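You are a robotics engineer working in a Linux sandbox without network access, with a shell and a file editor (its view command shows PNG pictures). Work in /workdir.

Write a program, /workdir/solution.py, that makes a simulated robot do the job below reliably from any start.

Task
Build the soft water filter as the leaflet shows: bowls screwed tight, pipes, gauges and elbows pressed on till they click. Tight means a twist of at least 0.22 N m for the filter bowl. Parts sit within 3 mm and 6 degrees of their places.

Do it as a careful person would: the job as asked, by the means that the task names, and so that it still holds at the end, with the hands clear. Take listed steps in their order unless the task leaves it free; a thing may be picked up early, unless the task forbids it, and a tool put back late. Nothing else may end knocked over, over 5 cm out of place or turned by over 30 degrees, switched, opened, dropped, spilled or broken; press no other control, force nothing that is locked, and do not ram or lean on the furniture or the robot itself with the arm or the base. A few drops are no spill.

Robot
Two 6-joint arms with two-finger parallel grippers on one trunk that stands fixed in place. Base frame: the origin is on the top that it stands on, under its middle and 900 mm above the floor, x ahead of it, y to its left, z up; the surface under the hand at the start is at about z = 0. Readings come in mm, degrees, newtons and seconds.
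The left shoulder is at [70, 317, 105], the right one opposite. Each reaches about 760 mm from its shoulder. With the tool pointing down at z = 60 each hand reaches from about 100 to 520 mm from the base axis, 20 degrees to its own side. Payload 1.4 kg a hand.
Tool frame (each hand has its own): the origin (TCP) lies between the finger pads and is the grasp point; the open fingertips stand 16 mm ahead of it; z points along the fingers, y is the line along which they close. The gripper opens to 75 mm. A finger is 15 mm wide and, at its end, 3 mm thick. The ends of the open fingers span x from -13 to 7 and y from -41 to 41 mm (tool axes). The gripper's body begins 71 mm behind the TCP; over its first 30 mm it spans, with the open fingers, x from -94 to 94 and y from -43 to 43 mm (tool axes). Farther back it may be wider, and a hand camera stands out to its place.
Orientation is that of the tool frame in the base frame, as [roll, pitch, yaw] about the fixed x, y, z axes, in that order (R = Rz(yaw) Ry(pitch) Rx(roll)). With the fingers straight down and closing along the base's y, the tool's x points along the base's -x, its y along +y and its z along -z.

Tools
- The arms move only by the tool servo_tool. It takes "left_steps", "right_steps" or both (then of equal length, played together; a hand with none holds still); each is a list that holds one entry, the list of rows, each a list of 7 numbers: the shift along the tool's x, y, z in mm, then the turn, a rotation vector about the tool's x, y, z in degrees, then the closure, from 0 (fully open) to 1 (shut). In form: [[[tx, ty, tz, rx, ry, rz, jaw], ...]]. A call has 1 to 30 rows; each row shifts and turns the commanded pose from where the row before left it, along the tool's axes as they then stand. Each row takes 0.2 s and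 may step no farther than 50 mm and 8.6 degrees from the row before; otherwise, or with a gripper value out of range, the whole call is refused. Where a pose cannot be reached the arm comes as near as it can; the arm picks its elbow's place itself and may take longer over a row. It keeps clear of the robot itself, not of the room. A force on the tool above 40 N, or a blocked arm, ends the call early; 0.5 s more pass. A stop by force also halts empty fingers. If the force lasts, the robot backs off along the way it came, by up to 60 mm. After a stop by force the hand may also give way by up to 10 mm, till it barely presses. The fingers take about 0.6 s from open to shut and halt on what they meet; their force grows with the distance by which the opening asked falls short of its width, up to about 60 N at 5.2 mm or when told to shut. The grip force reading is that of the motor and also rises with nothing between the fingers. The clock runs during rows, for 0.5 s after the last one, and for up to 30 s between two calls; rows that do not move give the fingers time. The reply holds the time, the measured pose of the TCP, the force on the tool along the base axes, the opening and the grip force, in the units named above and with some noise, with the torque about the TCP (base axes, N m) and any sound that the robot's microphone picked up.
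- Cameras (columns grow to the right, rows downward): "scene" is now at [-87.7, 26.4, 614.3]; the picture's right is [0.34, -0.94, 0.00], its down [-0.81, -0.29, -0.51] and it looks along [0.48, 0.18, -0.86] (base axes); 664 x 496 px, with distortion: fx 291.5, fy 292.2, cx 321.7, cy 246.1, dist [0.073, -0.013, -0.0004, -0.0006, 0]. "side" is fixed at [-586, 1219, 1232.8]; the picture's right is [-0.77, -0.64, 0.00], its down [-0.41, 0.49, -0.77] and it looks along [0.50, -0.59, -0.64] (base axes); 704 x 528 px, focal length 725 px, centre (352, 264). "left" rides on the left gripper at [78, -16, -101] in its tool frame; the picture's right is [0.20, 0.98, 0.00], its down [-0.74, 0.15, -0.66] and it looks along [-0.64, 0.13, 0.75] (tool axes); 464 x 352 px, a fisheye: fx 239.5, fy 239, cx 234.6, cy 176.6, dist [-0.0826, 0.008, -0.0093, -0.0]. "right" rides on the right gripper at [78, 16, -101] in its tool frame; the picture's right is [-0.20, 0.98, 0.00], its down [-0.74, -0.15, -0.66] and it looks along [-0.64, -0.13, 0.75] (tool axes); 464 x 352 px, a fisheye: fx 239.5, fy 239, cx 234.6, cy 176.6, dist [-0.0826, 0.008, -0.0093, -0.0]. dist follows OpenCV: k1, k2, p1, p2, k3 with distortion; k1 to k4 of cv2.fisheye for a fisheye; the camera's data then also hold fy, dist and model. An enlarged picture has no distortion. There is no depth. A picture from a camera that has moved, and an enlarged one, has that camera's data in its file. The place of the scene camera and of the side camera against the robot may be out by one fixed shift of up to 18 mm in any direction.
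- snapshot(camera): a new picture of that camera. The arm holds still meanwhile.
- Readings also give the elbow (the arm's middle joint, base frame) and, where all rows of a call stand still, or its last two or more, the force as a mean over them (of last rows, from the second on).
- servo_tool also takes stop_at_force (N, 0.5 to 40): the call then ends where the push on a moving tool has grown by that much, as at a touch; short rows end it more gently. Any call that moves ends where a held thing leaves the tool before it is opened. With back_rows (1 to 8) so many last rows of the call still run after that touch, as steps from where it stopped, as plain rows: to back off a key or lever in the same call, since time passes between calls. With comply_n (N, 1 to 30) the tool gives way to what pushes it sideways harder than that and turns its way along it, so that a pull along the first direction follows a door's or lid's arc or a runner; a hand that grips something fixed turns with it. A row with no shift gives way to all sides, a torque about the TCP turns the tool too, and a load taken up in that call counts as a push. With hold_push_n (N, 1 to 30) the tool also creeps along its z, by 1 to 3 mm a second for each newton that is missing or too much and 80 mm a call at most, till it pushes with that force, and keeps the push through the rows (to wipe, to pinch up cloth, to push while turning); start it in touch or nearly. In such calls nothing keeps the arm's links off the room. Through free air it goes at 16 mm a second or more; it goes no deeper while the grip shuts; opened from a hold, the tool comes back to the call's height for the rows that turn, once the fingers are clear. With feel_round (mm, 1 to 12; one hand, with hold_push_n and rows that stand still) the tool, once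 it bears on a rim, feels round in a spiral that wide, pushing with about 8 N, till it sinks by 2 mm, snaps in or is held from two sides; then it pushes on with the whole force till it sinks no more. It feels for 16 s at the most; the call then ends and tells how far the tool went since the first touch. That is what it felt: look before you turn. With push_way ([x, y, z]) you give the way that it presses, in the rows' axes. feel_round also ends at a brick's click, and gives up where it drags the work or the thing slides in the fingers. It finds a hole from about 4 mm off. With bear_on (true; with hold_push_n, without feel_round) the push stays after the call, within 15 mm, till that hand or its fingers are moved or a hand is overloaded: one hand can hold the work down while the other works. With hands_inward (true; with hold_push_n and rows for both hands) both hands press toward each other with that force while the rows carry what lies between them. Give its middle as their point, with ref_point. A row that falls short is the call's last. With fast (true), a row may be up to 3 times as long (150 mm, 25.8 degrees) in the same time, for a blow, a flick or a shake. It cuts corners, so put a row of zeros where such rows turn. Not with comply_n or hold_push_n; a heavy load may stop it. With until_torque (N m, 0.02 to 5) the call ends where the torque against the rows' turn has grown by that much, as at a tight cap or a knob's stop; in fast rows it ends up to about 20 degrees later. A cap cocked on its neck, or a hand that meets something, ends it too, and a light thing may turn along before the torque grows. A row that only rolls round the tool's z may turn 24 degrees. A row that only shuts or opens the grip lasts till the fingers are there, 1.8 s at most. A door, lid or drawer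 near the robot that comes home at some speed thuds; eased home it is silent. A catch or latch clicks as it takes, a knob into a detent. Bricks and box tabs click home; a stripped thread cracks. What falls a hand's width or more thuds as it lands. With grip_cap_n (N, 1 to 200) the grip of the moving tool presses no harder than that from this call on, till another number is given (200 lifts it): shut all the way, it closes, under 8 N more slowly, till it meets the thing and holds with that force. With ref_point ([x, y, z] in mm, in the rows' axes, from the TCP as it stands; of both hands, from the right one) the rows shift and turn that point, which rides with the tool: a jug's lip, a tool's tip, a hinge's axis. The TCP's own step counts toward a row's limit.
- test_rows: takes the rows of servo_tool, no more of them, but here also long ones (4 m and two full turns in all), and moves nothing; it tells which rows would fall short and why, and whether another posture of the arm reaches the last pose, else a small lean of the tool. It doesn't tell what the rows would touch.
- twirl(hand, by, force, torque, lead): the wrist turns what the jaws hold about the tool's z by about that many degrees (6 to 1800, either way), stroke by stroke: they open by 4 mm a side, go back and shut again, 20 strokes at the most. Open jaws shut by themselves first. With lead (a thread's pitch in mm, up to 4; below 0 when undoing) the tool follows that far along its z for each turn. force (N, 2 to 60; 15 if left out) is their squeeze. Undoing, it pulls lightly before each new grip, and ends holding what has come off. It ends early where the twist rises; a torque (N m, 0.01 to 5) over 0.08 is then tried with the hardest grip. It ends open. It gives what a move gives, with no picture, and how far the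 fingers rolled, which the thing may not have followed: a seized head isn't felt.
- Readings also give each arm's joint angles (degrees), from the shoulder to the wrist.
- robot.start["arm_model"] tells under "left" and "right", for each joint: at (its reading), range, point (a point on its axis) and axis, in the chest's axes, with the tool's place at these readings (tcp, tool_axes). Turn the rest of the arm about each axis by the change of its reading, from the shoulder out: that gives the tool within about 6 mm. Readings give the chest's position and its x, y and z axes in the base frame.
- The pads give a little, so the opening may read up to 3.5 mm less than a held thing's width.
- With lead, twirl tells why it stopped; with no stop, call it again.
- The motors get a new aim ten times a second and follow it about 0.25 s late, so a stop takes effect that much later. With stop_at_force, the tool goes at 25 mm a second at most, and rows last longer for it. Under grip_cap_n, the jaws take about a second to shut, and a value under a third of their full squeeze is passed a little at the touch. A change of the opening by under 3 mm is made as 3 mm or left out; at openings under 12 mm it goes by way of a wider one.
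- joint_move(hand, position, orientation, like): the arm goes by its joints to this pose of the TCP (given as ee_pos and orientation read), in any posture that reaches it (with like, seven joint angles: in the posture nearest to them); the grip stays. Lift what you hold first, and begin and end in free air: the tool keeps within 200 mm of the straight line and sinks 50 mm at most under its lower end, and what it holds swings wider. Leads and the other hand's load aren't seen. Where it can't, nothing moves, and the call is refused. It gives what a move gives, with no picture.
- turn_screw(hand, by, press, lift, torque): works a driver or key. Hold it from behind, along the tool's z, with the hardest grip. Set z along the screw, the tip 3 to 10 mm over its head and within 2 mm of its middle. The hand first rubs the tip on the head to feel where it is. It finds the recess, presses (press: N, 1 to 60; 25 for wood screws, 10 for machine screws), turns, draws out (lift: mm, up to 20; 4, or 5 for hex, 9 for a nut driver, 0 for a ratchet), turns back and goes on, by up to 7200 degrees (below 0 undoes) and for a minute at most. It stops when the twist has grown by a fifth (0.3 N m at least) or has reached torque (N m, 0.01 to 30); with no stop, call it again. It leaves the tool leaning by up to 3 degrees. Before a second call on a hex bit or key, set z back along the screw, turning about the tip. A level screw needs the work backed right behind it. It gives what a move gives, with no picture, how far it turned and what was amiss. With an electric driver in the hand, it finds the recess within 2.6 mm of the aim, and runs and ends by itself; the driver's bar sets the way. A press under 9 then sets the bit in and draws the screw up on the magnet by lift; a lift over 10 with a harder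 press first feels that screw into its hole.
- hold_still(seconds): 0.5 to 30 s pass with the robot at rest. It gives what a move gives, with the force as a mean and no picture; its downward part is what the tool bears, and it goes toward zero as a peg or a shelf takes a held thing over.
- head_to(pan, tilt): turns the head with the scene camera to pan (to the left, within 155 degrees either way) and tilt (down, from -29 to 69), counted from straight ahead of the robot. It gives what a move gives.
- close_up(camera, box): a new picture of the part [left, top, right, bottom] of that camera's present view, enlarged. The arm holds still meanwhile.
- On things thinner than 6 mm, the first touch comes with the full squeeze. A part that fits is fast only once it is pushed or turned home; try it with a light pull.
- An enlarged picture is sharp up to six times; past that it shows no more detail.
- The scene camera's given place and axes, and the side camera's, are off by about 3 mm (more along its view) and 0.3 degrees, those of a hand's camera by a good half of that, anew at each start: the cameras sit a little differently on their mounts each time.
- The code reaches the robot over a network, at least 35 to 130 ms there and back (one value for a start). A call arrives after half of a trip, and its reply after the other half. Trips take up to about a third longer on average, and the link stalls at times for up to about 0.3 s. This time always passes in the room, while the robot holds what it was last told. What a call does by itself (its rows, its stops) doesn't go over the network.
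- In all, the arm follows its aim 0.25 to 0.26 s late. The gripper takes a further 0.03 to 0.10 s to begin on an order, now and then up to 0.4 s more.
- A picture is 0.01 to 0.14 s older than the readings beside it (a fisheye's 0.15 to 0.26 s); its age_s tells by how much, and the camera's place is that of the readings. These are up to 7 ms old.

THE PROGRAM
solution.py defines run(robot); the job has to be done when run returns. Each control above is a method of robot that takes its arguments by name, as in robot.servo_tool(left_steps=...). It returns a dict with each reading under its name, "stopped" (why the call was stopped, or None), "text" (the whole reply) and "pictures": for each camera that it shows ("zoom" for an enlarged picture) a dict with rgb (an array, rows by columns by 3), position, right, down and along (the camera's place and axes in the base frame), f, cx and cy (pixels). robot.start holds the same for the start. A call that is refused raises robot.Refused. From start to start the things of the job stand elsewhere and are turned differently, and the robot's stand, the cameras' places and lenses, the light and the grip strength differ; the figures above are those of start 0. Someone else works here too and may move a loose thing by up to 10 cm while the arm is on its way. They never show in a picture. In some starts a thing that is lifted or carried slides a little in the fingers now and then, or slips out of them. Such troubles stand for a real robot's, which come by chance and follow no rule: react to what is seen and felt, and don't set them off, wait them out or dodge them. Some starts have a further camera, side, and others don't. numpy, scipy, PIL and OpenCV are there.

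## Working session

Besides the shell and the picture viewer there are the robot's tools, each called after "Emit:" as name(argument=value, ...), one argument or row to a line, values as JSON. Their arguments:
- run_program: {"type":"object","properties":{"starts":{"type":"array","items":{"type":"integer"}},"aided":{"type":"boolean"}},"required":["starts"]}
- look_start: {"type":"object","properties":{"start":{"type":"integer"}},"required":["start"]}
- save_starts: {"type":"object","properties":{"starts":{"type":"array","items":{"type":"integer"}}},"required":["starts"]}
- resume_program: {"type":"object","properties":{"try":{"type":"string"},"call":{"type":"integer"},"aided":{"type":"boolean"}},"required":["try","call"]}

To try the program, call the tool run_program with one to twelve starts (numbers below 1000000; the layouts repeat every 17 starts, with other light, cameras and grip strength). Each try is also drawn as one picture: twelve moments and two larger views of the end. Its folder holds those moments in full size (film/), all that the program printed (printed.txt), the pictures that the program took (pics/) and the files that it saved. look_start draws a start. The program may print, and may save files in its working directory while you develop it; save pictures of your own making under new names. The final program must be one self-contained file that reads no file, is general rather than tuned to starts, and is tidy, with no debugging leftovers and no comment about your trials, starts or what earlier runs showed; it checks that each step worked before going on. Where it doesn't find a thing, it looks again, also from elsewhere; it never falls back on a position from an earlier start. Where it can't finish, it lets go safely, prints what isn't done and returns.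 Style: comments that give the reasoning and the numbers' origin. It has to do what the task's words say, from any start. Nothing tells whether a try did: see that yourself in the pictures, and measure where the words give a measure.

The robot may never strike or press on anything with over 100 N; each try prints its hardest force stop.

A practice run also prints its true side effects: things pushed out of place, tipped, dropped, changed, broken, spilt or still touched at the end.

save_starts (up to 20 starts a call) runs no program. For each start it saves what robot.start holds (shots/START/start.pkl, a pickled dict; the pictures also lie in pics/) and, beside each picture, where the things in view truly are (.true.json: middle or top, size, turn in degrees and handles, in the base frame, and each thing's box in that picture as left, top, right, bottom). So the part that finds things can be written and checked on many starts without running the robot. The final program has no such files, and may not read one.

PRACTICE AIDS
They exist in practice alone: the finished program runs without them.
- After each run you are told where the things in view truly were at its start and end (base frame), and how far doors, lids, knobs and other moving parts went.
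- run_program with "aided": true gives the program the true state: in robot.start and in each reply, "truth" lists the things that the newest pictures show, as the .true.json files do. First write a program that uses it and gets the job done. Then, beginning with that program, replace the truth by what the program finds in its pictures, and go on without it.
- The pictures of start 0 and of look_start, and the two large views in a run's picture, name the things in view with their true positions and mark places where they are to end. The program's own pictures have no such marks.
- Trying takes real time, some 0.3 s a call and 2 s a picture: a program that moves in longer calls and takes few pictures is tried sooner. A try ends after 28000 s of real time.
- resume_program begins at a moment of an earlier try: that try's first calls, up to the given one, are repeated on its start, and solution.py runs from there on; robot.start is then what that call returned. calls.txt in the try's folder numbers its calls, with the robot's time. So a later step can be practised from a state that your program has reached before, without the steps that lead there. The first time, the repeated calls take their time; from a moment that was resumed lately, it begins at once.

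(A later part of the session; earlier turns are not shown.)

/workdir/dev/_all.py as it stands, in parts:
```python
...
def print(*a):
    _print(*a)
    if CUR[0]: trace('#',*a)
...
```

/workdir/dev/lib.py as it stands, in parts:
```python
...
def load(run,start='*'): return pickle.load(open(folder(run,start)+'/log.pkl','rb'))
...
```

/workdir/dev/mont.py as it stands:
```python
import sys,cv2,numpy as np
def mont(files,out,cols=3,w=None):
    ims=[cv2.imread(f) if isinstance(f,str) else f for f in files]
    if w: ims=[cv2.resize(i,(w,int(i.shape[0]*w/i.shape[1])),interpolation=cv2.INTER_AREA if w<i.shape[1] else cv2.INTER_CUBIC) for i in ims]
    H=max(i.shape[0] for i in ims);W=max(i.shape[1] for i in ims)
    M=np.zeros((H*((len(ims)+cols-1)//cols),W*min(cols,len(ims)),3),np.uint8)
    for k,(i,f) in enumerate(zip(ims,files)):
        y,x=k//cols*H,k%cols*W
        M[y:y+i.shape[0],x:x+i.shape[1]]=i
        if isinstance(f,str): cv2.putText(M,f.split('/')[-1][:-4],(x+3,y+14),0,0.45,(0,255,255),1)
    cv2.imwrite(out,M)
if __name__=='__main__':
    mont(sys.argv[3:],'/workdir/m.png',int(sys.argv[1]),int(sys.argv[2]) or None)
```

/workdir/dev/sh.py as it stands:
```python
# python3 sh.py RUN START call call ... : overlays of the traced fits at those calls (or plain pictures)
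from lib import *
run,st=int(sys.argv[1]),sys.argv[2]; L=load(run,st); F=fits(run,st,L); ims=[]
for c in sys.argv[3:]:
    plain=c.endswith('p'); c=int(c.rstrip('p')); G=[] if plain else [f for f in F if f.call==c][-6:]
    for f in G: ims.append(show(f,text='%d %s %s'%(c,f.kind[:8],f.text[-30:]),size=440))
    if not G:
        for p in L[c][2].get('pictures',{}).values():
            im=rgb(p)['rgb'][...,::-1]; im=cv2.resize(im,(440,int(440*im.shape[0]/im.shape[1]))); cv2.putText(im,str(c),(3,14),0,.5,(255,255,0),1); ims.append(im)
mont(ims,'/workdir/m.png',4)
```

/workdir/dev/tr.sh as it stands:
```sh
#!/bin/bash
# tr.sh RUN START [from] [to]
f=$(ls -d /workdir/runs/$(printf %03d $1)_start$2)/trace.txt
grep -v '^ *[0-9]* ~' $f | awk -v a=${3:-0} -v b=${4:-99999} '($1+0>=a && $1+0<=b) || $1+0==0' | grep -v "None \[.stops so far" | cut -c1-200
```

Emit:
run_program(
  starts=[21,23,25,26,28,33],
)

```text
start 21: the program ran to its end; ended at 2133 s after 1109 calls; force stops 0; side effects: none; picture: runs/047_start21/film.png
truly, at the start (base frame, mm): filter block middle [335.0, 180.0, 35.0], turned -90.0 degrees; sealing ring middle [340.0, -155.0, 19.0], turned -90.0 degrees; sediment cartridge middle [350.0, 480.0, 47.0], turned -90.0 degrees; sealing ring middle [340.0, -240.0, 19.0], turned -90.0 degrees; carbon cartridge middle [350.0, 565.0, 47.0], turned -90.0 degrees; sealing ring middle [440.0, -240.0, 19.0], turned -90.0 degrees; resin cartridge middle [350.0, 395.0, 47.0], turned -90.0 degrees; filter bowl middle [445.0, 395.0, 55.0], turned -90.0 degrees; filter bowl middle [445.0, 480.0, 55.0], turned -90.0 degrees; filter bowl middle [445.0, 565.0, 55.0], turned -90.0 degrees; inlet elbow middle [250.0, 558.0, 26.0], turned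 -90.0 degrees; outlet elbow middle [250.0, -238.0, 26.0], turned -90.0 degrees; pressure gauge middle [250.0, 480.0, 27.0], turned -90.0 degrees; link pipe middle [250.0, 402.0, 25.0], turned -90.0 degrees; pressure gauge middle [250.0, -160.0, 27.0], turned -90.0 degrees; link pipe middle [440.0, -150.0, 25.0], turned -90.0 degrees
truly, at the end (base frame, mm): filter block middle [335.0, 180.0, 35.0], turned -90.0 degrees; sealing ring middle [366.0, 271.0, 42.0], turned -14.0 degrees; sediment cartridge middle [368.0, 270.0, 77.0], turned -122.0 degrees; sealing ring middle [368.0, 91.0, 42.0], turned -29.0 degrees; carbon cartridge middle [368.0, 180.0, 77.0], turned -107.0 degrees; sealing ring middle [366.0, 180.0, 42.0], turned -42.0 degrees; resin cartridge middle [367.0, 91.0, 77.0], turned -135.0 degrees; filter bowl middle [367.0, 90.0, 98.0], turned -135.0 degrees; filter bowl middle [367.0, 180.0, 98.0], turned -105.0 degrees; filter bowl middle [367.0, 270.0, 98.0], turned -135.0 degrees; inlet elbow middle [289.0, 328.0, 56.0], turned -91.0 degrees; outlet elbow middle [289.0, 33.0, 56.0], turned -90.0 degrees; pressure gauge middle [289.0, 82.0, 57.0], turned -90.0 degrees; link pipe middle [289.0, 224.0, 55.0], turned -90.0 degrees; pressure gauge middle [244.0, -92.0, 24.0], turned -119.0 degrees; link pipe middle [289.0, 136.0, 55.0], turned -90.0 degrees
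carbon sealing ring: dropped
carbon sealing ring: the ring is not where it was
resin sealing ring: dropped
carbon cartridge: dropped
carbon cartridge: the left hand does not get to its place
carbon cartridge: the left hand does not get to its place
carbon cartridge: the left hand does not get to its place
sediment cartridge: dropped
inlet gauge: dropped
inlet gauge: the gauge lies otherwise than planned for
inlet gauge: the gauge lies otherwise than planned for
inlet gauge: the gauge lies otherwise than planned for
inlet gauge: the gauge lies otherwise than planned for
inlet gauge: the gauge lies otherwise than planned for
inlet gauge: the gauge lies otherwise than planned for
outlet gauge: dropped
outlet gauge: the gauge lies otherwise than planned for
undone ['inlet gauge']
cpu 578

start 23: the program ran to its end; ended at 1612 s after 932 calls; force stops 0; side effects: none; picture: runs/047_start23/film.png
truly, at the start (base frame, mm): filter block middle [335.0, 180.0, 35.0], turned -90.0 degrees; sealing ring middle [340.0, -155.0, 19.0], turned -90.0 degrees; sediment cartridge middle [350.0, 480.0, 47.0], turned -90.0 degrees; sealing ring middle [340.0, -240.0, 19.0], turned -90.0 degrees; carbon cartridge middle [350.0, 565.0, 47.0], turned -90.0 degrees; sealing ring middle [440.0, -240.0, 19.0], turned -90.0 degrees; resin cartridge middle [350.0, 395.0, 47.0], turned -90.0 degrees; filter bowl middle [445.0, 395.0, 55.0], turned -90.0 degrees; filter bowl middle [445.0, 480.0, 55.0], turned -90.0 degrees; filter bowl middle [445.0, 565.0, 55.0], turned -90.0 degrees; inlet elbow middle [250.0, 558.0, 26.0], turned -90.0 degrees; outlet elbow middle [250.0, -238.0, 26.0], turned -90.0 degrees; pressure gauge middle [250.0, 480.0, 27.0], turned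 -90.0 degrees; link pipe middle [250.0, 402.0, 25.0], turned -90.0 degrees; pressure gauge middle [250.0, -160.0, 27.0], turned -90.0 degrees; link pipe middle [440.0, -150.0, 25.0], turned -90.0 degrees
truly, at the end (base frame, mm): filter block middle [335.0, 180.0, 35.0], turned -90.0 degrees; sealing ring middle [366.0, 270.0, 42.0], turned -30.0 degrees; sediment cartridge middle [367.0, 270.0, 77.0], turned -120.0 degrees; sealing ring middle [367.0, 179.0, 42.0], turned -43.0 degrees; carbon cartridge middle [366.0, 179.0, 77.0], turned -105.0 degrees; sealing ring middle [366.0, 90.0, 42.0], turned -8.0 degrees; resin cartridge middle [366.0, 89.0, 77.0], turned -136.0 degrees; filter bowl middle [367.0, 180.0, 98.0], turned -120.0 degrees; filter bowl middle [366.0, 90.0, 98.0], turned -124.0 degrees; filter bowl middle [367.0, 270.0, 98.0], turned 122.0 degrees; inlet elbow middle [289.0, 327.0, 56.0], turned -90.0 degrees; outlet elbow middle [288.0, 32.0, 56.0], turned -90.0 degrees; pressure gauge middle [288.0, 82.0, 57.0], turned -89.0 degrees; link pipe middle [289.0, 224.0, 55.0], turned -90.0 degrees; pressure gauge middle [289.0, 278.0, 57.0], turned -90.0 degrees; link pipe middle [289.0, 136.0, 55.0], turned -90.0 degrees
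resin sealing ring: dropped
resin bowl: dropped
sediment bowl: dropped
sediment bowl: the left arm was stopped: stopped in row 4 (left hand): the held thing left the tool; the commanded pose is now the measured one
second link pipe: dropped
outlet gauge: dropped
outlet gauge: the gauge lies otherwise than planned for
undone []
cpu 455

start 25: the program ran to its end; ended at 1953 s after 1041 calls; force stops 0; side effects: none; picture: runs/047_start25/film.png
truly, at the start (base frame, mm): filter block middle [307.0, 188.0, 35.0], turned -90.0 degrees; sealing ring middle [312.0, -147.0, 19.0], turned -90.0 degrees; sediment cartridge middle [322.0, 488.0, 47.0], turned -90.0 degrees; sealing ring middle [312.0, -232.0, 19.0], turned -90.0 degrees; carbon cartridge middle [322.0, 573.0, 47.0], turned -90.0 degrees; sealing ring middle [412.0, -232.0, 19.0], turned -90.0 degrees; resin cartridge middle [322.0, 403.0, 47.0], turned -90.0 degrees; filter bowl middle [417.0, 403.0, 55.0], turned -90.0 degrees; filter bowl middle [417.0, 488.0, 55.0], turned -90.0 degrees; filter bowl middle [417.0, 573.0, 55.0], turned -90.0 degrees; inlet elbow middle [222.0, 565.0, 26.0], turned -90.0 degrees; outlet elbow middle [222.0, -230.0, 26.0], turned -90.0 degrees; pressure gauge middle [222.0, 488.0, 27.0], turned -90.0 degrees; link pipe middle [222.0, 410.0, 25.0], turned -90.0 degrees; pressure gauge middle [222.0, -152.0, 27.0], turned -90.0 degrees; link pipe middle [412.0, -142.0, 25.0], turned -90.0 degrees
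truly, at the end (base frame, mm): filter block middle [307.0, 188.0, 35.0], turned -90.0 degrees; sealing ring middle [339.0, 279.0, 42.0], turned -14.0 degrees; sediment cartridge middle [338.0, 278.0, 77.0], turned -135.0 degrees; sealing ring middle [338.0, 187.0, 42.0], turned -60.0 degrees; carbon cartridge middle [338.0, 188.0, 77.0], turned -120.0 degrees; sealing ring middle [338.0, 98.0, 42.0], turned -19.0 degrees; resin cartridge middle [338.0, 98.0, 77.0], turned -151.0 degrees; filter bowl middle [339.0, 188.0, 98.0], turned 40.0 degrees; filter bowl middle [339.0, 98.0, 98.0], turned 106.0 degrees; filter bowl middle [339.0, 278.0, 98.0], turned -165.0 degrees; inlet elbow middle [345.0, 461.0, 26.0], turned -150.0 degrees; outlet elbow middle [261.0, 41.0, 56.0], turned -90.0 degrees; pressure gauge middle [261.0, 90.0, 57.0], turned -91.0 degrees; link pipe middle [248.0, 325.0, 55.0], turned -92.0 degrees; pressure gauge middle [261.0, 286.0, 57.0], turned -92.0 degrees; link pipe middle [412.0, -142.0, 25.0], turned -90.0 degrees
resin bowl: dropped
carbon bowl: dropped
carbon bowl: the bowl is not where it was
carbon bowl: the bowl lies otherwise than planned for
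first link pipe: dropped
first link pipe: no hand can take the link pipe to its seat
first link pipe: no hand can take the link pipe to its seat
first link pipe: no hand can take the link pipe to its seat
first link pipe: no hand can take the link pipe to its seat
first link pipe: no hand can take the link pipe to its seat
first link pipe: no hand can take the link pipe to its seat
second link pipe: no hand can take the link pipe to its seat
second link pipe: no hand can take the link pipe to its seat
second link pipe: no hand can take the link pipe to its seat
second link pipe: no hand can take the link pipe to its seat
second link pipe: no hand can take the link pipe to its seat
second link pipe: no hand can take the link pipe to its seat
second link pipe: no hand can take the link pipe to its seat
outlet gauge: dropped
inlet elbow: no hand can take the inlet elbow to its seat
inlet elbow: no hand can take the inlet elbow to its seat
inlet elbow: no hand can take the inlet elbow to its seat
inlet elbow: no hand can take the inlet elbow to its seat
inlet elbow: no hand can take the inlet elbow to its seat
inlet elbow: no hand can take the inlet elbow to its seat
inlet elbow: no hand can take the inlet elbow to its seat
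undone ['first link pipe', 'second link pipe', 'inlet elbow']
cpu 635

start 26: the program ran to its end; ended at 1627 s after 941 calls; force stops 0; side effects: none; picture: runs/047_start26/film.png
truly, at the start (base frame, mm): filter block middle [327.0, 187.0, 35.0], turned -89.0 degrees; sealing ring middle [334.0, -148.0, 19.0], turned -89.0 degrees; sediment cartridge middle [339.0, 487.0, 47.0], turned -89.0 degrees; sealing ring middle [335.0, -233.0, 19.0], turned -89.0 degrees; carbon cartridge middle [338.0, 572.0, 47.0], turned -89.0 degrees; sealing ring middle [435.0, -232.0, 19.0], turned -89.0 degrees; resin cartridge middle [340.0, 402.0, 47.0], turned -89.0 degrees; filter bowl middle [435.0, 403.0, 55.0], turned -89.0 degrees; filter bowl middle [434.0, 488.0, 55.0], turned -89.0 degrees; filter bowl middle [433.0, 573.0, 55.0], turned -89.0 degrees; inlet elbow middle [238.0, 564.0, 26.0], turned -89.0 degrees; outlet elbow middle [245.0, -231.0, 26.0], turned -89.0 degrees; pressure gauge middle [239.0, 486.0, 27.0], turned -89.0 degrees; link pipe middle [240.0, 408.0, 25.0], turned -89.0 degrees; pressure gauge middle [245.0, -154.0, 27.0], turned -89.0 degrees; link pipe middle [434.0, -142.0, 25.0], turned -89.0 degrees
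truly, at the end (base frame, mm): filter block middle [327.0, 187.0, 35.0], turned -90.0 degrees; sealing ring middle [357.0, 278.0, 42.0], turned -13.0 degrees; sediment cartridge middle [358.0, 277.0, 77.0], turned -119.0 degrees; sealing ring middle [358.0, 188.0, 42.0], turned -45.0 degrees; carbon cartridge middle [359.0, 187.0, 77.0], turned -104.0 degrees; sealing ring middle [359.0, 97.0, 42.0], turned -103.0 degrees; resin cartridge middle [359.0, 98.0, 77.0], turned -135.0 degrees; filter bowl middle [359.0, 97.0, 98.0], turned -134.0 degrees; filter bowl middle [359.0, 187.0, 98.0], turned -119.0 degrees; filter bowl middle [358.0, 277.0, 98.0], turned -135.0 degrees; inlet elbow middle [279.0, 334.0, 56.0], turned -89.0 degrees; outlet elbow middle [282.0, 39.0, 56.0], turned -89.0 degrees; pressure gauge middle [280.0, 285.0, 57.0], turned -90.0 degrees; link pipe middle [280.0, 231.0, 55.0], turned -89.0 degrees; pressure gauge middle [282.0, 89.0, 57.0], turned -90.0 degrees; link pipe middle [281.0, 143.0, 55.0], turned -89.0 degrees
carbon sealing ring: dropped
resin sealing ring: dropped
first link pipe: dropped
inlet gauge: dropped
inlet gauge: the gauge lies otherwise than planned for
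inlet gauge: the gauge lies otherwise than planned for
inlet elbow: dropped
undone []
cpu 461

start 28: the program ran to its end; ended at 3320 s after 1871 calls; force stops 0; side effects: none; picture: runs/047_start28/film.png
truly, at the start (base frame, mm): filter block middle [335.0, 180.0, 35.0], turned -90.0 degrees; sealing ring middle [340.0, -155.0, 19.0], turned -90.0 degrees; sediment cartridge middle [350.0, 480.0, 47.0], turned -90.0 degrees; sealing ring middle [340.0, -240.0, 19.0], turned -90.0 degrees; carbon cartridge middle [350.0, 565.0, 47.0], turned -90.0 degrees; sealing ring middle [440.0, -240.0, 19.0], turned -90.0 degrees; resin cartridge middle [350.0, 395.0, 47.0], turned -90.0 degrees; filter bowl middle [445.0, 395.0, 55.0], turned -90.0 degrees; filter bowl middle [445.0, 480.0, 55.0], turned -90.0 degrees; filter bowl middle [445.0, 565.0, 55.0], turned -90.0 degrees; inlet elbow middle [250.0, 558.0, 26.0], turned -90.0 degrees; outlet elbow middle [250.0, -238.0, 26.0], turned -90.0 degrees; pressure gauge middle [250.0, 480.0, 27.0], turned -90.0 degrees; link pipe middle [250.0, 402.0, 25.0], turned -90.0 degrees; pressure gauge middle [250.0, -160.0, 27.0], turned -90.0 degrees; link pipe middle [440.0, -150.0, 25.0], turned -90.0 degrees
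truly, at the end (base frame, mm): filter block middle [337.0, 178.0, 35.0], turned -90.0 degrees; sealing ring middle [323.0, -17.0, 12.0], turned -105.0 degrees; sediment cartridge middle [368.0, 268.0, 77.0], turned -121.0 degrees; sealing ring middle [369.0, 269.0, 42.0], turned -2.0 degrees; carbon cartridge middle [368.0, 178.0, 77.0], turned -105.0 degrees; sealing ring middle [206.0, 127.0, 12.0], turned 13.0 degrees; resin cartridge middle [368.0, 88.0, 77.0], turned -150.0 degrees; filter bowl middle [369.0, 88.0, 98.0], turned -120.0 degrees; filter bowl middle [369.0, 178.0, 98.0], turned -120.0 degrees; filter bowl middle [364.0, 268.0, 98.0], turned -135.0 degrees; inlet elbow middle [291.0, 326.0, 56.0], turned -91.0 degrees; outlet elbow middle [291.0, 31.0, 56.0], turned -90.0 degrees; pressure gauge middle [291.0, 80.0, 57.0], turned -90.0 degrees; link pipe middle [291.0, 222.0, 55.0], turned -90.0 degrees; pressure gauge middle [291.0, 276.0, 57.0], turned -89.0 degrees; link pipe middle [216.0, 145.0, 20.0], turned -128.0 degrees
sediment sealing ring: dropped
carbon sealing ring: dropped
carbon sealing ring: the ring is not to be seen
carbon sealing ring: the ring is not to be seen
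carbon sealing ring: the ring is not to be seen
carbon sealing ring: the ring lies otherwise than planned for
carbon sealing ring: no hand can take the ring to its seat
carbon sealing ring: no hand can take the ring to its seat
resin sealing ring: no hand can take the ring to its seat
resin sealing ring: no hand can take the ring to its seat
resin sealing ring: no hand can take the ring to its seat
resin sealing ring: no hand can take the ring to its seat
resin sealing ring: no hand can take the ring to its seat
resin sealing ring: no hand can take the ring to its seat
resin sealing ring: no hand can take the ring to its seat
carbon cartridge: dropped
first link pipe: dropped
second link pipe: the second link pipe does not sit as it should
second link pipe: the left hand does not get to its place
second link pipe: the second link pipe does not sit as it should
second link pipe: the left hand does not get to its place
second link pipe: the second link pipe does not sit as it should
second link pipe: the left hand does not get to its place
second link pipe: the left hand does not get to its place
outlet gauge: dropped
outlet elbow: dropped
undone ['carbon sealing ring', 'resin sealing ring', 'second link pipe']
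cpu 890

start 33: the program ran to its end; ended at 1430 s after 814 calls; force stops 0; side effects: none; picture: runs/047_start33/film.png
truly, at the start (base frame, mm): filter block middle [300.0, 187.0, 35.0], turned -92.0 degrees; sealing ring middle [295.0, -148.0, 19.0], turned -92.0 degrees; sediment cartridge middle [324.0, 486.0, 47.0], turned -92.0 degrees; sealing ring middle [292.0, -233.0, 19.0], turned -92.0 degrees; carbon cartridge middle [327.0, 571.0, 47.0], turned -92.0 degrees; sealing ring middle [392.0, -236.0, 19.0], turned -92.0 degrees; resin cartridge middle [321.0, 401.0, 47.0], turned -92.0 degrees; filter bowl middle [416.0, 398.0, 55.0], turned -92.0 degrees; filter bowl middle [419.0, 483.0, 55.0], turned -92.0 degrees; filter bowl middle [422.0, 568.0, 55.0], turned -92.0 degrees; inlet elbow middle [227.0, 567.0, 26.0], turned -92.0 degrees; outlet elbow middle [202.0, -228.0, 26.0], turned -92.0 degrees; pressure gauge middle [224.0, 489.0, 27.0], turned -92.0 degrees; link pipe middle [222.0, 411.0, 25.0], turned -92.0 degrees; pressure gauge middle [204.0, -150.0, 27.0], turned -92.0 degrees; link pipe middle [395.0, -146.0, 25.0], turned -92.0 degrees
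truly, at the end (base frame, mm): filter block middle [300.0, 187.0, 35.0], turned -92.0 degrees; sealing ring middle [334.0, 276.0, 42.0], turned -17.0 degrees; sediment cartridge middle [335.0, 276.0, 77.0], turned -122.0 degrees; sealing ring middle [333.0, 186.0, 42.0], turned -46.0 degrees; carbon cartridge middle [332.0, 186.0, 77.0], turned -110.0 degrees; sealing ring middle [330.0, 97.0, 42.0], turned -76.0 degrees; resin cartridge middle [329.0, 97.0, 77.0], turned -152.0 degrees; filter bowl middle [332.0, 186.0, 98.0], turned -122.0 degrees; filter bowl middle [329.0, 96.0, 98.0], turned -137.0 degrees; filter bowl middle [335.0, 276.0, 98.0], turned -137.0 degrees; inlet elbow middle [258.0, 336.0, 56.0], turned -91.0 degrees; outlet elbow middle [250.0, 41.0, 56.0], turned -91.0 degrees; pressure gauge middle [251.0, 90.0, 57.0], turned -93.0 degrees; link pipe middle [255.0, 232.0, 55.0], turned -92.0 degrees; pressure gauge middle [257.0, 286.0, 57.0], turned -92.0 degrees; link pipe middle [253.0, 144.0, 55.0], turned -91.0 degrees
resin sealing ring: dropped
second link pipe: dropped
outlet gauge: dropped
outlet elbow: dropped
undone []
cpu 429
```

```bash
cd /workdir/dev; ./tr.sh 47 21 | awk '/DROPPED gauge/{f=1} f' | grep -v -E "block (left|right)|offset|held|foreign" | head -60 | cut -c1-170
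```

```text
 880  DROPPED gauge
 880  # inlet gauge: dropped
 881    gripped 0.00 42.8
 889    found gauge [ 235.4 -103.5   28.7] 69 -253.7 69.0 0.68
 889  SEAT free spot left [ 240.2 -119.7   23.4] pitch 36 yaw -73.7 89.9 cost 0.92 0.01 0.36
 894    other? [ 3.6 -2.8 -3.9  2.8  5.3  6.7] s0.59 c0.95 v1.00 q0.58 n69 0.89
 894    inspect gauge [ 0.4  2.9 -2.6  6.7  0.6  2.5] [ 240.6 -116.8   20.9] s0.89 c0.90 v1.00 q0.82 n103
 894  # inlet gauge: the gauge lies otherwise than planned for
 899    confirm outlet elbow [-0.1 -0.5 -0.1 -0.  -0.7 -0.2] s0.97 c0.97 v1.00 q0.95 n118 s0.97 c0.97 v1.00 q0.95 n118
 901    confirm gauge [-0.1 -1.8  2.3 -3.7 -0.6 -2.3] s0.82 c0.97 v1.00 q0.81 n138 s0.83 c0.97 v1.00 q0.81 n139
 901  SEAT free spot left [ 240.6 -117.    23. ] pitch 36 yaw -71.3 -269.0 cost 0.92 0.01 0.26
 906    inspect gauge [-1.5 -1.5  0.  -4.5 -0.4 -1.5] [ 239.1 -118.5   23. ] s0.93 c0.98 v1.00 q0.92 n108
 906  # inlet gauge: the gauge lies otherwise than planned for
 911    confirm outlet elbow [-0.1 -0.3 -0.3 -0.1 -0.7 -0.3] s0.97 c0.97 v1.00 q0.94 n118 s0.96 c0.97 v1.00 q0.94 n117
 913    confirm gauge [ 1.5 -0.1 -0.4  2.6  0.9 -0.4] s0.82 c0.97 v1.00 q0.80 n137 s0.81 c0.97 v1.00 q0.79 n135
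 913  SEAT free spot left [ 239.3 -118.8   23.7] pitch 36 yaw -72.7 89.9 cost 0.92 0.01 0.36
 918    other? [-0.1  1.8 -3.8  8.1  1.  -0. ] s0.87 c0.90 v1.00 q0.81 n101 0.87
 918    inspect gauge [ 0.5  1.6 -3.4  7.2  1.2  1.3] [ 239.8 -117.1   20.3] s0.87 c0.90 v1.00 q0.81 n101
 918  # inlet gauge: the gauge lies otherwise than planned for
 923    confirm outlet elbow [ 0.1 -0.4 -0.3 -0.1 -0.6 -0.3] s0.98 c0.96 v1.00 q0.96 n120 s0.98 c0.96 v1.00 q0.96 n120
 925    confirm gauge [ 0.7 -1.5  2.6 -4.3 -0.9 -2. ] s0.83 c0.97 v1.00 q0.81 n140 s0.82 c0.97 v1.00 q0.80 n138
 925  SEAT free spot left [ 239.8 -117.2   23. ] pitch 36 yaw -71.5 75.7 cost 0.92 0.01 0.25
 930    other? [ 1.3  0.3 -2.8 -1.3  5.1  4.8] s0.89 c0.91 v1.00 q0.83 n103 0.59
 930    inspect gauge [ 1.3  0.3 -2.8 -1.3  5.1  4.8] [ 241.1 -116.9   20.2] s0.89 c0.91 v1.00 q0.83 n103
 930  # inlet gauge: the gauge lies otherwise than planned for
 935    confirm outlet elbow [ 0.  -0.3  0.   0.  -0.7 -0.2] s0.95 c0.97 v1.00 q0.93 n117 s0.96 c0.97 v1.00 q0.94 n118
 937    confirm gauge [-0.5 -1.7  3.1 -5.  -0.7 -3.7] s0.80 c0.97 v1.00 q0.79 n135 s0.81 c0.97 v1.00 q0.79 n136
 937  SEAT free spot left [ 241.1 -117.    22.9] pitch 36 yaw -66.7 -18.3 cost 0.92 0.00 0.12
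 942    other? [ 0.5 -0.3 -3.6 -1.5  6.2  4.2] s0.84 c0.90 v1.00 q0.78 n81 0.65
 942    inspect gauge [ 0.5 -0.3 -3.6 -1.5  6.2  4.2] [ 241.7 -117.3   19.3] s0.84 c0.90 v1.00 q0.78 n81
 942  # inlet gauge: the gauge lies otherwise than planned for
 947    confirm outlet elbow [-0.3 -0.4 -0.1  0.  -0.7 -0.1] s0.96 c0.97 v1.00 q0.94 n118 s0.97 c0.97 v1.00 q0.95 n119
 949    confirm gauge [-1.  -1.1  3.7 -5.8 -0.8 -4.2] s0.80 c0.97 v1.00 q0.79 n134 s0.81 c0.97 v1.00 q0.79 n135
 949  SEAT free spot left [ 241.7 -117.4   22.7] pitch 36 yaw -62.4 -7.9 cost 0.92 0.00 0.05
 955    other? [ 8.5 -3.2 -6.2 -2.3  2.7 10.4] s0.68 c0.91 v1.00 q0.64 n79 0.65
 955    inspect gauge [-1.  -3.9 -1.3 -6.4  0.6 -4.7] [ 240.7 -121.3   21.4] s0.65 c0.97 v1.00 q0.63 n75
 955  # inlet gauge: the gauge lies otherwise than planned for
 958    checkpoint failed inlet gauge 958
 958    checkpoint outlet gauge 958
 958  SEAT outlet gauge left [242.4 468.2  15.1] pitch 38 yaw 44.9 44.9 cost 1.1 0.53 1.0
 961    inspect gauge [-0.4  0.2  1.  -0.  -0.1  0. ] [242.  468.4  16.1] s0.93 c0.94 v1.00 q0.89 n145
 964    inspect gauge [ 0.2 -0.6  0.5  0.  -0.  -0. ] [241.9 467.5  16. ] s0.91 c0.93 v1.00 q0.86 n142
 968    gripped 31.8 58.2
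 971  DROPPED gauge
 971  # outlet gauge: dropped
 972    gripped 0.00 44.3
 978    confirm junk [ 0.1  2.4  1.8  0.2 -0.2  1.1] s0.80 c0.97 v1.00 q0.78 n133 s0.65 c0.94 v1.00 q0.63 n111
 984    found gauge [247.7 429.3  34.3] 0 -0.73 7.2 0.88
 984  SEAT outlet gauge left [249.8 428.3  16.4] pitch 30 yaw 29.2 29.9 cost 0.52 0.00 2.2
 988    other? [-4.2  1.3 -0.9  3.1  6.4  0. ] s0.88 c0.92 v1.00 q0.83 n136 0.88
 988    inspect gauge [-4.2  1.3 -0.9  3.1  6.4  0. ] [245.6 429.6  15.5] s0.88 c0.92 v1.00 q0.83 n136
 988  # outlet gauge: the gauge lies otherwise than planned for
 991    confirm inlet elbow [ 0.4 -0.7 -0.1  0.4 -0.2 -0.1] s0.94 c0.87 v1.00 q0.86 n125 s0.95 c0.87 v1.00 q0.86 n126
 993    confirm gauge [ 4.1  3.5 -2.3  7.4 -6.8  0.3] s0.56 c0.91 v1.00 q0.52 n65 s0.82 c0.97 v1.00 q0.80 n95
 993  SEAT outlet gauge left [245.6 429.7  15. ] pitch 30 yaw 30.5 29.9 cost 0.52 0.00 2.2
 997    inspect gauge [-0.5  0.1  0.3 -0.3  0.   0. ] [245.1 429.7  15.4] s0.91 c0.91 v1.00 q0.85 n144
1000    other? [-0.1 -0.2  0.2 -0.2  0.   0. ] s0.88 c0.93 v1.00 q0.84 n138 0.89
1000    inspect gauge [-0.1 -0.2  0.2 -0.2  0.   0. ] [245.1 429.6  15.6] s0.89 c0.93 v1.00 q0.84 n139
1004    gripped 32.5 58.1
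1005    slid? gauge [-0.2 -0.4  0.4 -0.3 -0.   0.3] s0.87 c0.79 v0.79 q0.74 n105 0.88
```

```bash
cd /workdir/dev; ./tr.sh 47 28 | awk '/DROPPED link/{f=1} f' | grep -v -E "block (left|right)|offset|held|foreign|confirm" | head -90 | cut -c1-170
```

```text
 671  DROPPED link pipe
 671  # first link pipe: dropped
 672    gripped 0.00 45.8
 681    found link pipe [257.5 398.7  27. ] 0 -180.2 0.00 0.73
 681  SEAT first link pipe left [257.5 398.7  11.6] pitch 30 yaw -0.24 -0.01 cost 0.52 0.13 2.1
 685    inspect link pipe [ 0.2 -0.2 -0.   0.  -0.2 -0.3] [257.7 398.5  11.5] s0.95 c0.71 v1.00 q0.76 n170
 689    inspect link pipe [-0.2  0.8  0.2 -0.  -0.2  0.1] [257.4 399.3  11.8] s0.95 c0.67 v1.00 q0.73 n171
 695    gripped 48.8 59.9
 707    entered 13.6 6.9 [0.9, -0.9, 0.3]
 708    lowered 0 [0.5 0.8 0.8] [-1.1, -0.6, 3.7]
 709    pressed 8 [-1.1 -0.1  0.1] [0.5, 0.6, 8.8] 48.8
 710    pressed 12 [-2.6 -0.4 -1.4] [-1.3, 0.6, 11.6] 48.8
 711    pressed 16 [-4.5  0.1 -2.2] [0.1, -1.4, 15.6] 48.8
 712    pressed 20 [-5.3 -1.2 -4.5] [0.5, -0.8, 16.5] 48.8
 713     ! servo_tool None ['heard: snap']
 713    pressed 24 [-4.7 -0.5 -5.1] [-1.0, -2.0, 18.4] 48.8
 718    review [-1.2  0.2  0.4] 1.3 0.01 s0.79 c0.99 v1.00 q0.79 n142
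 719    checkpoint second link pipe 719
 719  SEAT second link pipe right [ 443.1 -140.7   11.7] pitch 38 yaw 0.21 -0.01 cost 1.1 0.07 1.6
 723    other? [14.1  9.1 -0.9 -0.3 -0.4 63.7] s0.66 c0.60 v1.00 q0.47 n112 0.81
 723    inspect link pipe [-0.5  0.1 -0.9 -0.2 -0.2 -0.3] [ 442.6 -140.6   10.8] s0.81 c0.52 v1.00 q0.54 n146
 727    other? [-0.  -0.4 -0.1 -0.2 -0.1 -0.7] s0.85 c0.48 v1.00 q0.54 n153 0.86
 727    inspect link pipe [-0.  -0.4 -0.1 -0.2 -0.1 -0.7] [ 442.8 -140.8   11.3] s0.86 c0.48 v1.00 q0.54 n154
 731    gripped 49.0 60.4
 732    slid? link pipe [-0.5 -0.1  0.7 -0.3  0.8  0.4] s0.83 c0.57 v0.80 q0.58 n119 0.81
 736    slid? link pipe [-1.   0.2  0.2  0.2  0.2  0.4] s0.87 c0.82 v0.81 q0.76 n127 0.86
 742    slid? link pipe [ 0.8 -0.1 -0.2  0.1 -0.4  0.4] s0.86 c0.70 v0.80 q0.68 n124 0.85
 748    slid? link pipe [ 0.3 -0.  -0.1  0.1 -0.1  0.1] s0.85 c0.69 v0.80 q0.66 n123 0.85
 750    entered 13.6 12.2 [-1.1, 1.4, 5.5]
 752    slid? link pipe [-0.2  0.1  0.1 -0.  -0.2 -0. ] s0.90 c0.72 v0.81 q0.72 n131 0.89
 754    entered 13.6 12.8 [-0.8, 2.2, 4.1]
 756    slid? link pipe [-0.1  0.1  0.1 -0.2 -0.3 -0.1] s0.88 c0.72 v0.81 q0.71 n129 0.88
 762    entered 13.6 12.8 [-0.6, 2.7, 1.9]
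 764    slid? link pipe [-0.3  0.   0.1 -0.1  0.1 -0. ] s0.89 c0.77 v0.81 q0.74 n130 0.90
 772    slid? link pipe [ 0.5 -0.  -0.1 -0.  -0.4 -0.4] s0.90 c0.74 v0.80 q0.73 n130 0.90
 779    entered 13.6 12.7 [0.4, 1.6, 2.8]
 781    slid? link pipe [-0.  -0.1  0.  -0.  -0.1  0.2] s0.87 c0.69 v0.80 q0.68 n126 0.87
 792    entered 13.6 14.3 [0.6, 2.4, 3.4]
 812    entered 13.6 6.5 [-0.9, 1.6, 0.3]
 813    lowered 0 [ 0.4 -0.2  3.6] [-0.6, 0.6, 4.3]
 814    pressed 8 [-2.6 -0.2  1.2] [-0.7, -0.7, 10.1] 49.0
 815    pressed 12 [-2.2 -1.5 -0. ] [-0.6, -1.9, 10.1] 49.0
 816    pressed 16 [-2.6 -2.5 -1. ] [-0.5, -0.3, 16.3] 49.0
 817    pressed 20 [-3.5 -4.2 -3.1] [-0.4, 2.1, 19.6] 49.0
 818    pressed 24 [-4.  -4.9 -4.6] [-0.2, 2.1, 22.7] 49.0
 819    pressed 28 [-4.7 -5.4 -6.8] [-0.1, 2.0, 25.1] 49.0
 820    pressed 32 [ -5.5  -6.3 -10.6] [0.0, 3.1, 28.3] 49.0
 825    review [0.3 0.2 2.6] 3.7 1.2 s0.93 c0.91 v1.00 q0.87 n168
 833    gripped 49.7 59.9
 834    pressed 8 [-1.9  0.1 -0.2] [-0.2, -1.0, 9.0] 49.7
 835    pressed 12 [-2.6  0.3 -1.1] [0.5, -1.0, 10.9] 49.7
 836    pressed 16 [-4.1  0.3 -1.9] [-0.5, 0.9, 14.3] 49.7
 837    pressed 20 [-5.5  0.2 -4.2] [-0.4, 0.1, 16.9] 49.7
 838    pressed 24 [-7.7  1.7 -6.9] [0.8, -1.1, 19.2] 49.7
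 839    pressed 28 [-8.5  1.  -7.6] [1.3, -1.8, 20.4] 49.5
 840    pressed 32 [-9.5  0.6 -8.4] [0.4, -1.2, 23.8] 49.5
 845    review [0.5 0.  2.3] 4.1 0.48 s0.83 c0.84 v1.00 q0.74 n149
 850    gripped 49.5 60.0
 851    pressed 8 [-1.8  0.5 -0.3] [-0.4, -0.7, 9.3] 49.5
 852    pressed 12 [-3.2 -0.4 -1. ] [-1.3, 1.5, 11.9] 49.5
 853    pressed 16 [-4.   0.8 -2.1] [-1.7, 0.0, 16.8] 49.5
 854    pressed 20 [-5.5 -0.3 -2. ] [0.3, -1.0, 18.0] 49.5
 855    pressed 24 [-7.5  1.9 -6.8] [0.1, -1.6, 19.5] 49.5
 856    pressed 28 [-9.   1.  -7.5] [1.6, -0.5, 21.5] 49.3
 857    pressed 32 [-9.7  1.1 -8. ] [-0.6, -1.3, 25.5] 49.3
 862    review [0.4 0.2 2.3] 3.9 0.66 s0.78 c0.81 v1.00 q0.68 n140
 869    gripped 49.0 59.6
 870    pressed 8 [-2.2  0.1 -0.6] [-0.8, 0.2, 10.5] 49.0
 871    pressed 12 [-3.8 -0.2 -1.1] [0.8, -1.3, 11.8] 49.0
 872    pressed 16 [-4.6  0.5 -2.6] [-2.0, 1.1, 15.3] 49.0
 873    pressed 20 [-5.9 -0.5 -2.6] [0.3, 0.7, 18.7] 49.0
 874    pressed 24 [-7.8  0.8 -5.7] [1.0, -0.5, 18.4] 49.0
 875    pressed 28 [-9.7  0.2 -7.6] [1.5, -1.5, 22.9] 49.0
 876    pressed 32 [-10.2   0.5  -8.3] [0.9, -0.8, 24.7] 49.0
 881    review [0.5 0.1 2.2] 3.9 0.69 s0.84 c0.83 v1.00 q0.74 n151
 881  # second link pipe: the second link pipe does not sit as it should
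 889  SEAT second link pipe left [292.4 145.8  43.8] pitch 30 yaw 0.73 -0.01 cost 0.52 1.2 1.4
 894    other? [  9.7  -2.7  -4.5 -16.6  -6.9  70.4] s0.47 c0.77 v0.84 q0.39 n70 0.80
 894    inspect link pipe [-0.  -0.1  0.   0.1 -0.1  0. ] [292.4 145.7  43.8] s0.80 c0.78 v1.00 q0.68 n144
 898    other? [-0.3 -0.7  0.1 -3.9  1.7  0.1] s0.83 c0.85 v1.00 q0.74 n150 0.83
 898    inspect link pipe [-0.3 -0.7  0.1 -3.9  1.6  0.2] [292.4 146.1  43.8] s0.83 c0.85 v1.00 q0.74 n149
 903    gripped 49.0 60.4
 904    slid? link pipe [-0.1 -0.5  1.3 -0.1  0.7 -0.4] s0.82 c0.72 v0.79 q0.66 n117 0.81
 907    slid? link pipe [ 0.6  0.1 -0.2 -0.2 -1.4 -0.2] s0.78 c0.73 v0.79 q0.64 n112 0.80
 914    slid? link pipe [-0.5 -0.2  0.2  0.   1.1 -0.5] s0.88 c0.75 v0.79 q0.73 n126 0.89
 935    entered 13.6 15.8 [-0.4, 5.2, 9.7]
 965    entered 13.6 13.9 [0.8, 0.6, 2.2]
 973  # second link pipe: the left hand does not get to its place
 974    gripped 49.0 60.2
 977    slid? link pipe [-0.  -0.   0.1  0.1 -1.7  0.8] s0.92 c0.83 v0.79 q0.81 n130 0.86
```

```bash
cd /workdir/dev; ./tr.sh 47 28 | awk '/DROPPED ring/{f++} f==2' | grep -E "found|SEAT|#|inspect|push|checkpoint|DROP" | head -30 | cut -c1-170; python3 sh.py 47 28 749p 824p 825 881p
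```

```text
 127  DROPPED ring
 127  # carbon sealing ring: dropped
 190  # carbon sealing ring: the ring is not to be seen
 250  # carbon sealing ring: the ring is not to be seen
 311  # carbon sealing ring: the ring is not to be seen
 372    found ring [309.9  -6.   36.5] 0 -6.9 0.00 0.51
 372  SEAT carbon sealing ring left [309.9  -6.   34. ] pitch 15 yaw -51.9 -30.0 cost 0.01 0.00 3.0
 377    inspect ring [ 14.8   0.6 -22.4   0.   -0.1   0. ] [324.7  -5.4  11.5] s0.79 c0.79 v1.00 q0.67 n101
 377  # carbon sealing ring: the ring lies otherwise than planned for
 388  # carbon sealing ring: no hand can take the ring to its seat
 396  # carbon sealing ring: no hand can take the ring to its seat
 397    checkpoint failed carbon sealing ring 397
 397    checkpoint resin sealing ring 397
 397  # resin sealing ring: no hand can take the ring to its seat
 397  # resin sealing ring: no hand can take the ring to its seat
 397  # resin sealing ring: no hand can take the ring to its seat
 397  # resin sealing ring: no hand can take the ring to its seat
 397  # resin sealing ring: no hand can take the ring to its seat
 397  # resin sealing ring: no hand can take the ring to its seat
 397  # resin sealing ring: no hand can take the ring to its seat
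 397    checkpoint failed resin sealing ring 397
 397    checkpoint resin cartridge 397
 397  SEAT resin cartridge left [353.3 405.2  11.4] pitch 15 yaw 30.1 -30.0 cost 0.01 0.00 0.00
 401    inspect resin cartridge [ 0.5  0.3  0.7  1.  -0.8  0. ] [353.9 405.6  12.1] s0.94 c0.98 v1.00 q0.92 n90
 406    inspect resin cartridge [ 0.6  0.3 -0.3  1.1 -1.1  0. ] [354.  405.2  11.3] s0.96 c0.97 v1.00 q0.94 n92
 428    checkpoint carbon cartridge 428
 428  SEAT carbon cartridge left [352.4 573.9  11.6] pitch 8 yaw -0.01 -15.0 cost 0.03 1.5 0.00
 431    inspect carbon cartridge [ 0.5  2.6  0.6  0.2 -0.2  0. ] [352.9 576.6  12.1] s0.94 c0.93 v1.00 q0.89 n90
 437    inspect carbon cartridge [-0.6  0.4 -0.1  0.2  0.   0. ] [351.9 576.3  11.6] s0.96 c0.85 v1.00 q0.86 n92
 449  DROPPED carbon cartridge
```

View /workdir/m.png

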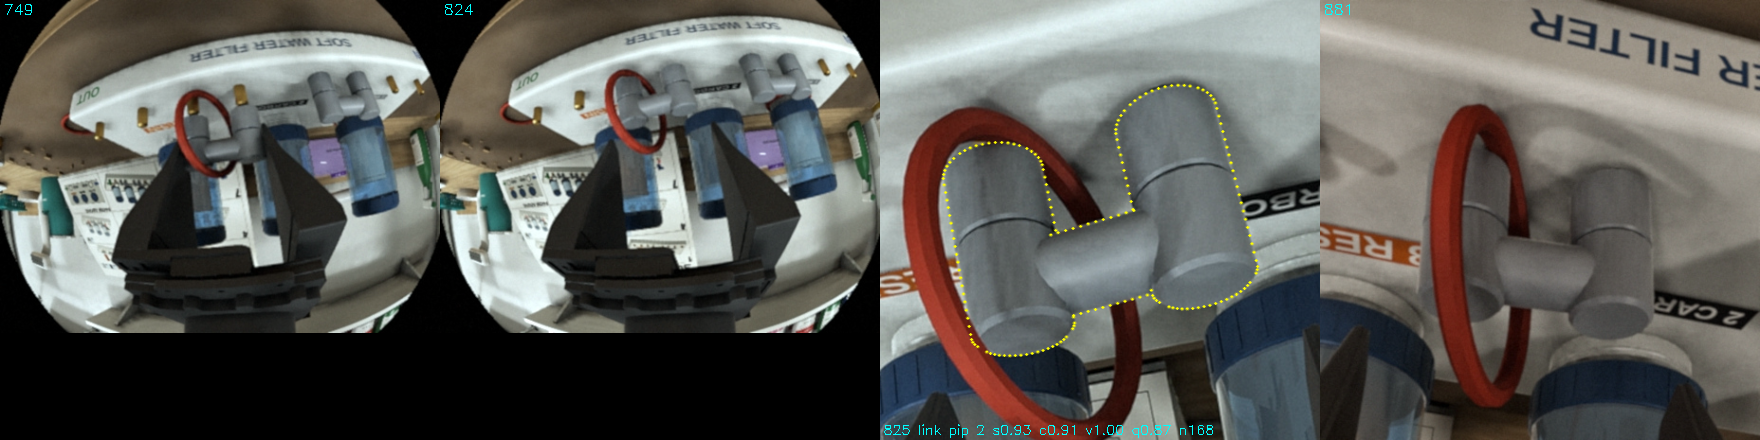

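```bash
cd /workdir/dev; ./tr.sh 47 28 55 190 | grep -E "found|SEAT|#|inspect|push|checkpoint|DROP|confirm|review" | head -40 | cut -c1-170; grep -E "try ring" /workdir/runs/047_start28/trace.txt | awk '$1>127 && $1<191' | awk '{q=$(NF-1); sub("q","",q); if (q+0>0.3) print}' | cut -c1-110 | head -30; python3 - <<'EOF'
from lib import *
L=load(47,28)
print([(i,e[0],e[1].get('camera')) for i,e in enumerate(L) if 186<=i<=190 or 127<=i<=140])
EOF
```

```text
  55  DROPPED ring
  55  # sediment sealing ring: dropped
  60    confirm resin cartridge [-0.6  3.4  0.8  0.8 -0.9 -0.2] s0.93 c0.99 v1.00 q0.92 n89 s0.92 c0.99 v1.00 q0.91 n88
  62    confirm sediment cartridge [-2.2  4.3  1.6  0.7 -0.3  0.1] s0.92 c0.86 v1.00 q0.82 n88 s0.60 c0.86 v1.00 q0.55 n58
  64    confirm link pipe [-0.7  2.3  1.   0.7 -0.3 -0.1] s0.93 c0.74 v1.00 q0.76 n167 s0.93 c0.74 v1.00 q0.76 n167
  66    confirm bowl [ 1.4  3.9 -2.   0.2  0.4 -0.1] s0.76 c0.80 v1.00 q0.65 n105 s0.77 c0.80 v1.00 q0.66 n106
  71    found ring [324.3  -8.2  12.7] 0 76.5 0.00 0.58
  71  SEAT sediment sealing ring left [ 342.9 -230.5   18.6] pitch 45 yaw -60.0 30.0 cost 1.7 2.3 2.6
  76    inspect ring [ 1.6 -1.3  1.  -0.4  0.   0. ] [ 344.5 -231.8   19.5] s0.95 c0.89 v1.00 q0.88 n122
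  81    inspect ring [ 0.3  0.6 -0.4 -0.1  0.   0. ] [ 344.4 -230.6   18.3] s0.94 c0.77 v0.94 q0.79 n113
 109    review [ 0.8  1.2 -0.7] 0.94 -0.01 s0.87 c0.94 v0.36 q0.60 n40
 110    checkpoint carbon sealing ring 110
 110  SEAT carbon sealing ring right [ 443.2 -230.7   18.6] pitch 38 yaw 15.0 60.0 cost 1.1 1.6 3.5
 114    inspect ring [-2.8  0.2 -2.1 -0.3  0.2 -0.1] [ 440.3 -230.5   16.5] s0.92 c1.00 v1.00 q0.92 n118
 121    inspect ring [-0.3 -0.4  0.2 -0.2  0.2 -0. ] [ 442.  -230.9   18.5] s0.99 c0.88 v0.91 q0.91 n115
 127  DROPPED ring
 127  # carbon sealing ring: dropped
 190  # carbon sealing ring: the ring is not to be seen
 132 ~  try ring 32 [326.4 -13.3  27.9] s0.50 c0.53 v1.00 q0.33 n64
 132 ~  try ring 32 [327.9 -16.3  24.4] s0.48 c0.55 v1.00 q0.33 n62
 132 ~  try ring 32 [328.5 -17.2  25.9] s0.67 c0.59 v1.00 q0.48 n86
 132 ~  try ring 32 [326.1 -16.8  24.5] s0.70 c0.74 v1.00 q0.57 n89
 132 ~  try ring 32 [325.6 -16.7  24.5] s0.74 c0.73 v1.00 q0.60 n95
 132 ~  try ring 32 [325.5 -16.6  24.1] s0.67 c0.73 v1.00 q0.55 n86
 132 ~  try ring 32 [327.2 -16.7  23.9] s0.64 c0.73 v1.00 q0.52 n82
 132 ~  try ring 32 [328.6 -15.8  24.1] s0.62 c0.61 v1.00 q0.45 n80
 132 ~  try ring 32 [329.2 -14.2  25.5] s0.58 c0.53 v1.00 q0.39 n74
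 132 ~  try ring 32 [326.2 -13.1  27.9] s0.65 c0.46 v1.00 q0.40 n83
 132 ~  try ring 32 [326.1 -11.8  26.2] s0.62 c0.45 v1.00 q0.38 n79
 132 ~  try ring 32 [327.5 -12.2  27.3] s0.51 c0.50 v1.00 q0.33 n65
 133 ~  try ring 0 [327.1  -9.   10.9] s0.54 c0.99 v1.00 q0.53 n69
 178 ~  try ring 32 [ 427.1 -133.8   34. ] s0.82 c0.60 v0.27 q0.32 n28
 178 ~  try ring 32 [ 427.5 -132.4   31.7] s0.80 c0.61 v0.27 q0.32 n28
 178 ~  try ring 32 [ 427.3 -129.7   26.7] s0.97 c0.69 v0.23 q0.35 n29
 190 ~  try ring 32 [310.5  -5.6  33.9] s0.48 c0.97 v0.68 q0.47 n42
 190 ~  try ring 32 [310.1  -5.6  34.4] s0.49 c0.96 v0.70 q0.48 n44
 190 ~  try ring 32 [309.8  -5.6  35. ] s0.47 c0.98 v0.68 q0.46 n41
 190 ~  try ring 32 [309.6  -5.8  35.5] s0.51 c0.98 v0.69 q0.50 n45
 190 ~  try ring 32 [309.7  -6.5  35. ] s0.57 c0.98 v0.67 q0.56 n49
 190 ~  try ring 32 [310.5  -6.4  35.2] s0.55 c0.98 v0.67 q0.54 n47
 190 ~  try ring 32 [310.2  -6.6  34.5] s0.60 c0.98 v0.67 q0.60 n52
 190 ~  try ring 32 [310.6  -6.7  34. ] s0.58 c0.97 v0.67 q0.57 n50
 190 ~  try ring 32 [314.1  -7.4  36.9] s0.48 c0.67 v0.67 q0.37 n41
 190 ~  try ring 32 [314.5  -7.4  36.6] s0.48 c0.66 v0.67 q0.36 n41
 190 ~  try ring 32 [314.8  -6.3  37.1] s0.45 c0.62 v0.66 q0.33 n38
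 190 ~  try ring 32 [310.3  -5.2  31.8] s0.58 c0.79 v0.70 q0.49 n52
 190 ~  try ring 32 [365.8 278.1  55.5] s0.54 c0.44 v0.96 q0.33 n67
 190 ~  try ring 32 [364.2 278.1  54. ] s0.55 c0.47 v0.92 q0.34 n65
[(127, 'servo_tool', None), (128, 'servo_tool', None), (129, 'servo_tool', None), (130, 'servo_tool', None), (131, 'servo_tool', None), (132, 'snapshot', 'right'), (133, 'close_up', 'right'), (134, 'servo_tool', None), (135, 'snapshot', 'right'), (136, 'servo_tool', None), (137, 'servo_tool', None), (138, 'snapshot', 'left'), (139, 'servo_tool', None), (140, 'snapshot', 'left'), (186, 'snapshot', 'left'), (187, 'servo_tool', None), (188, 'close_up', 'scene'), (189, 'close_up', 'scene'), (190, 'close_up', 'scene')]
```

```bash
cd /workdir/dev; python3 sh.py 47 28 71p 132p 133p 135p 138p 189p 190p 377p
```

```text
(no output)
```

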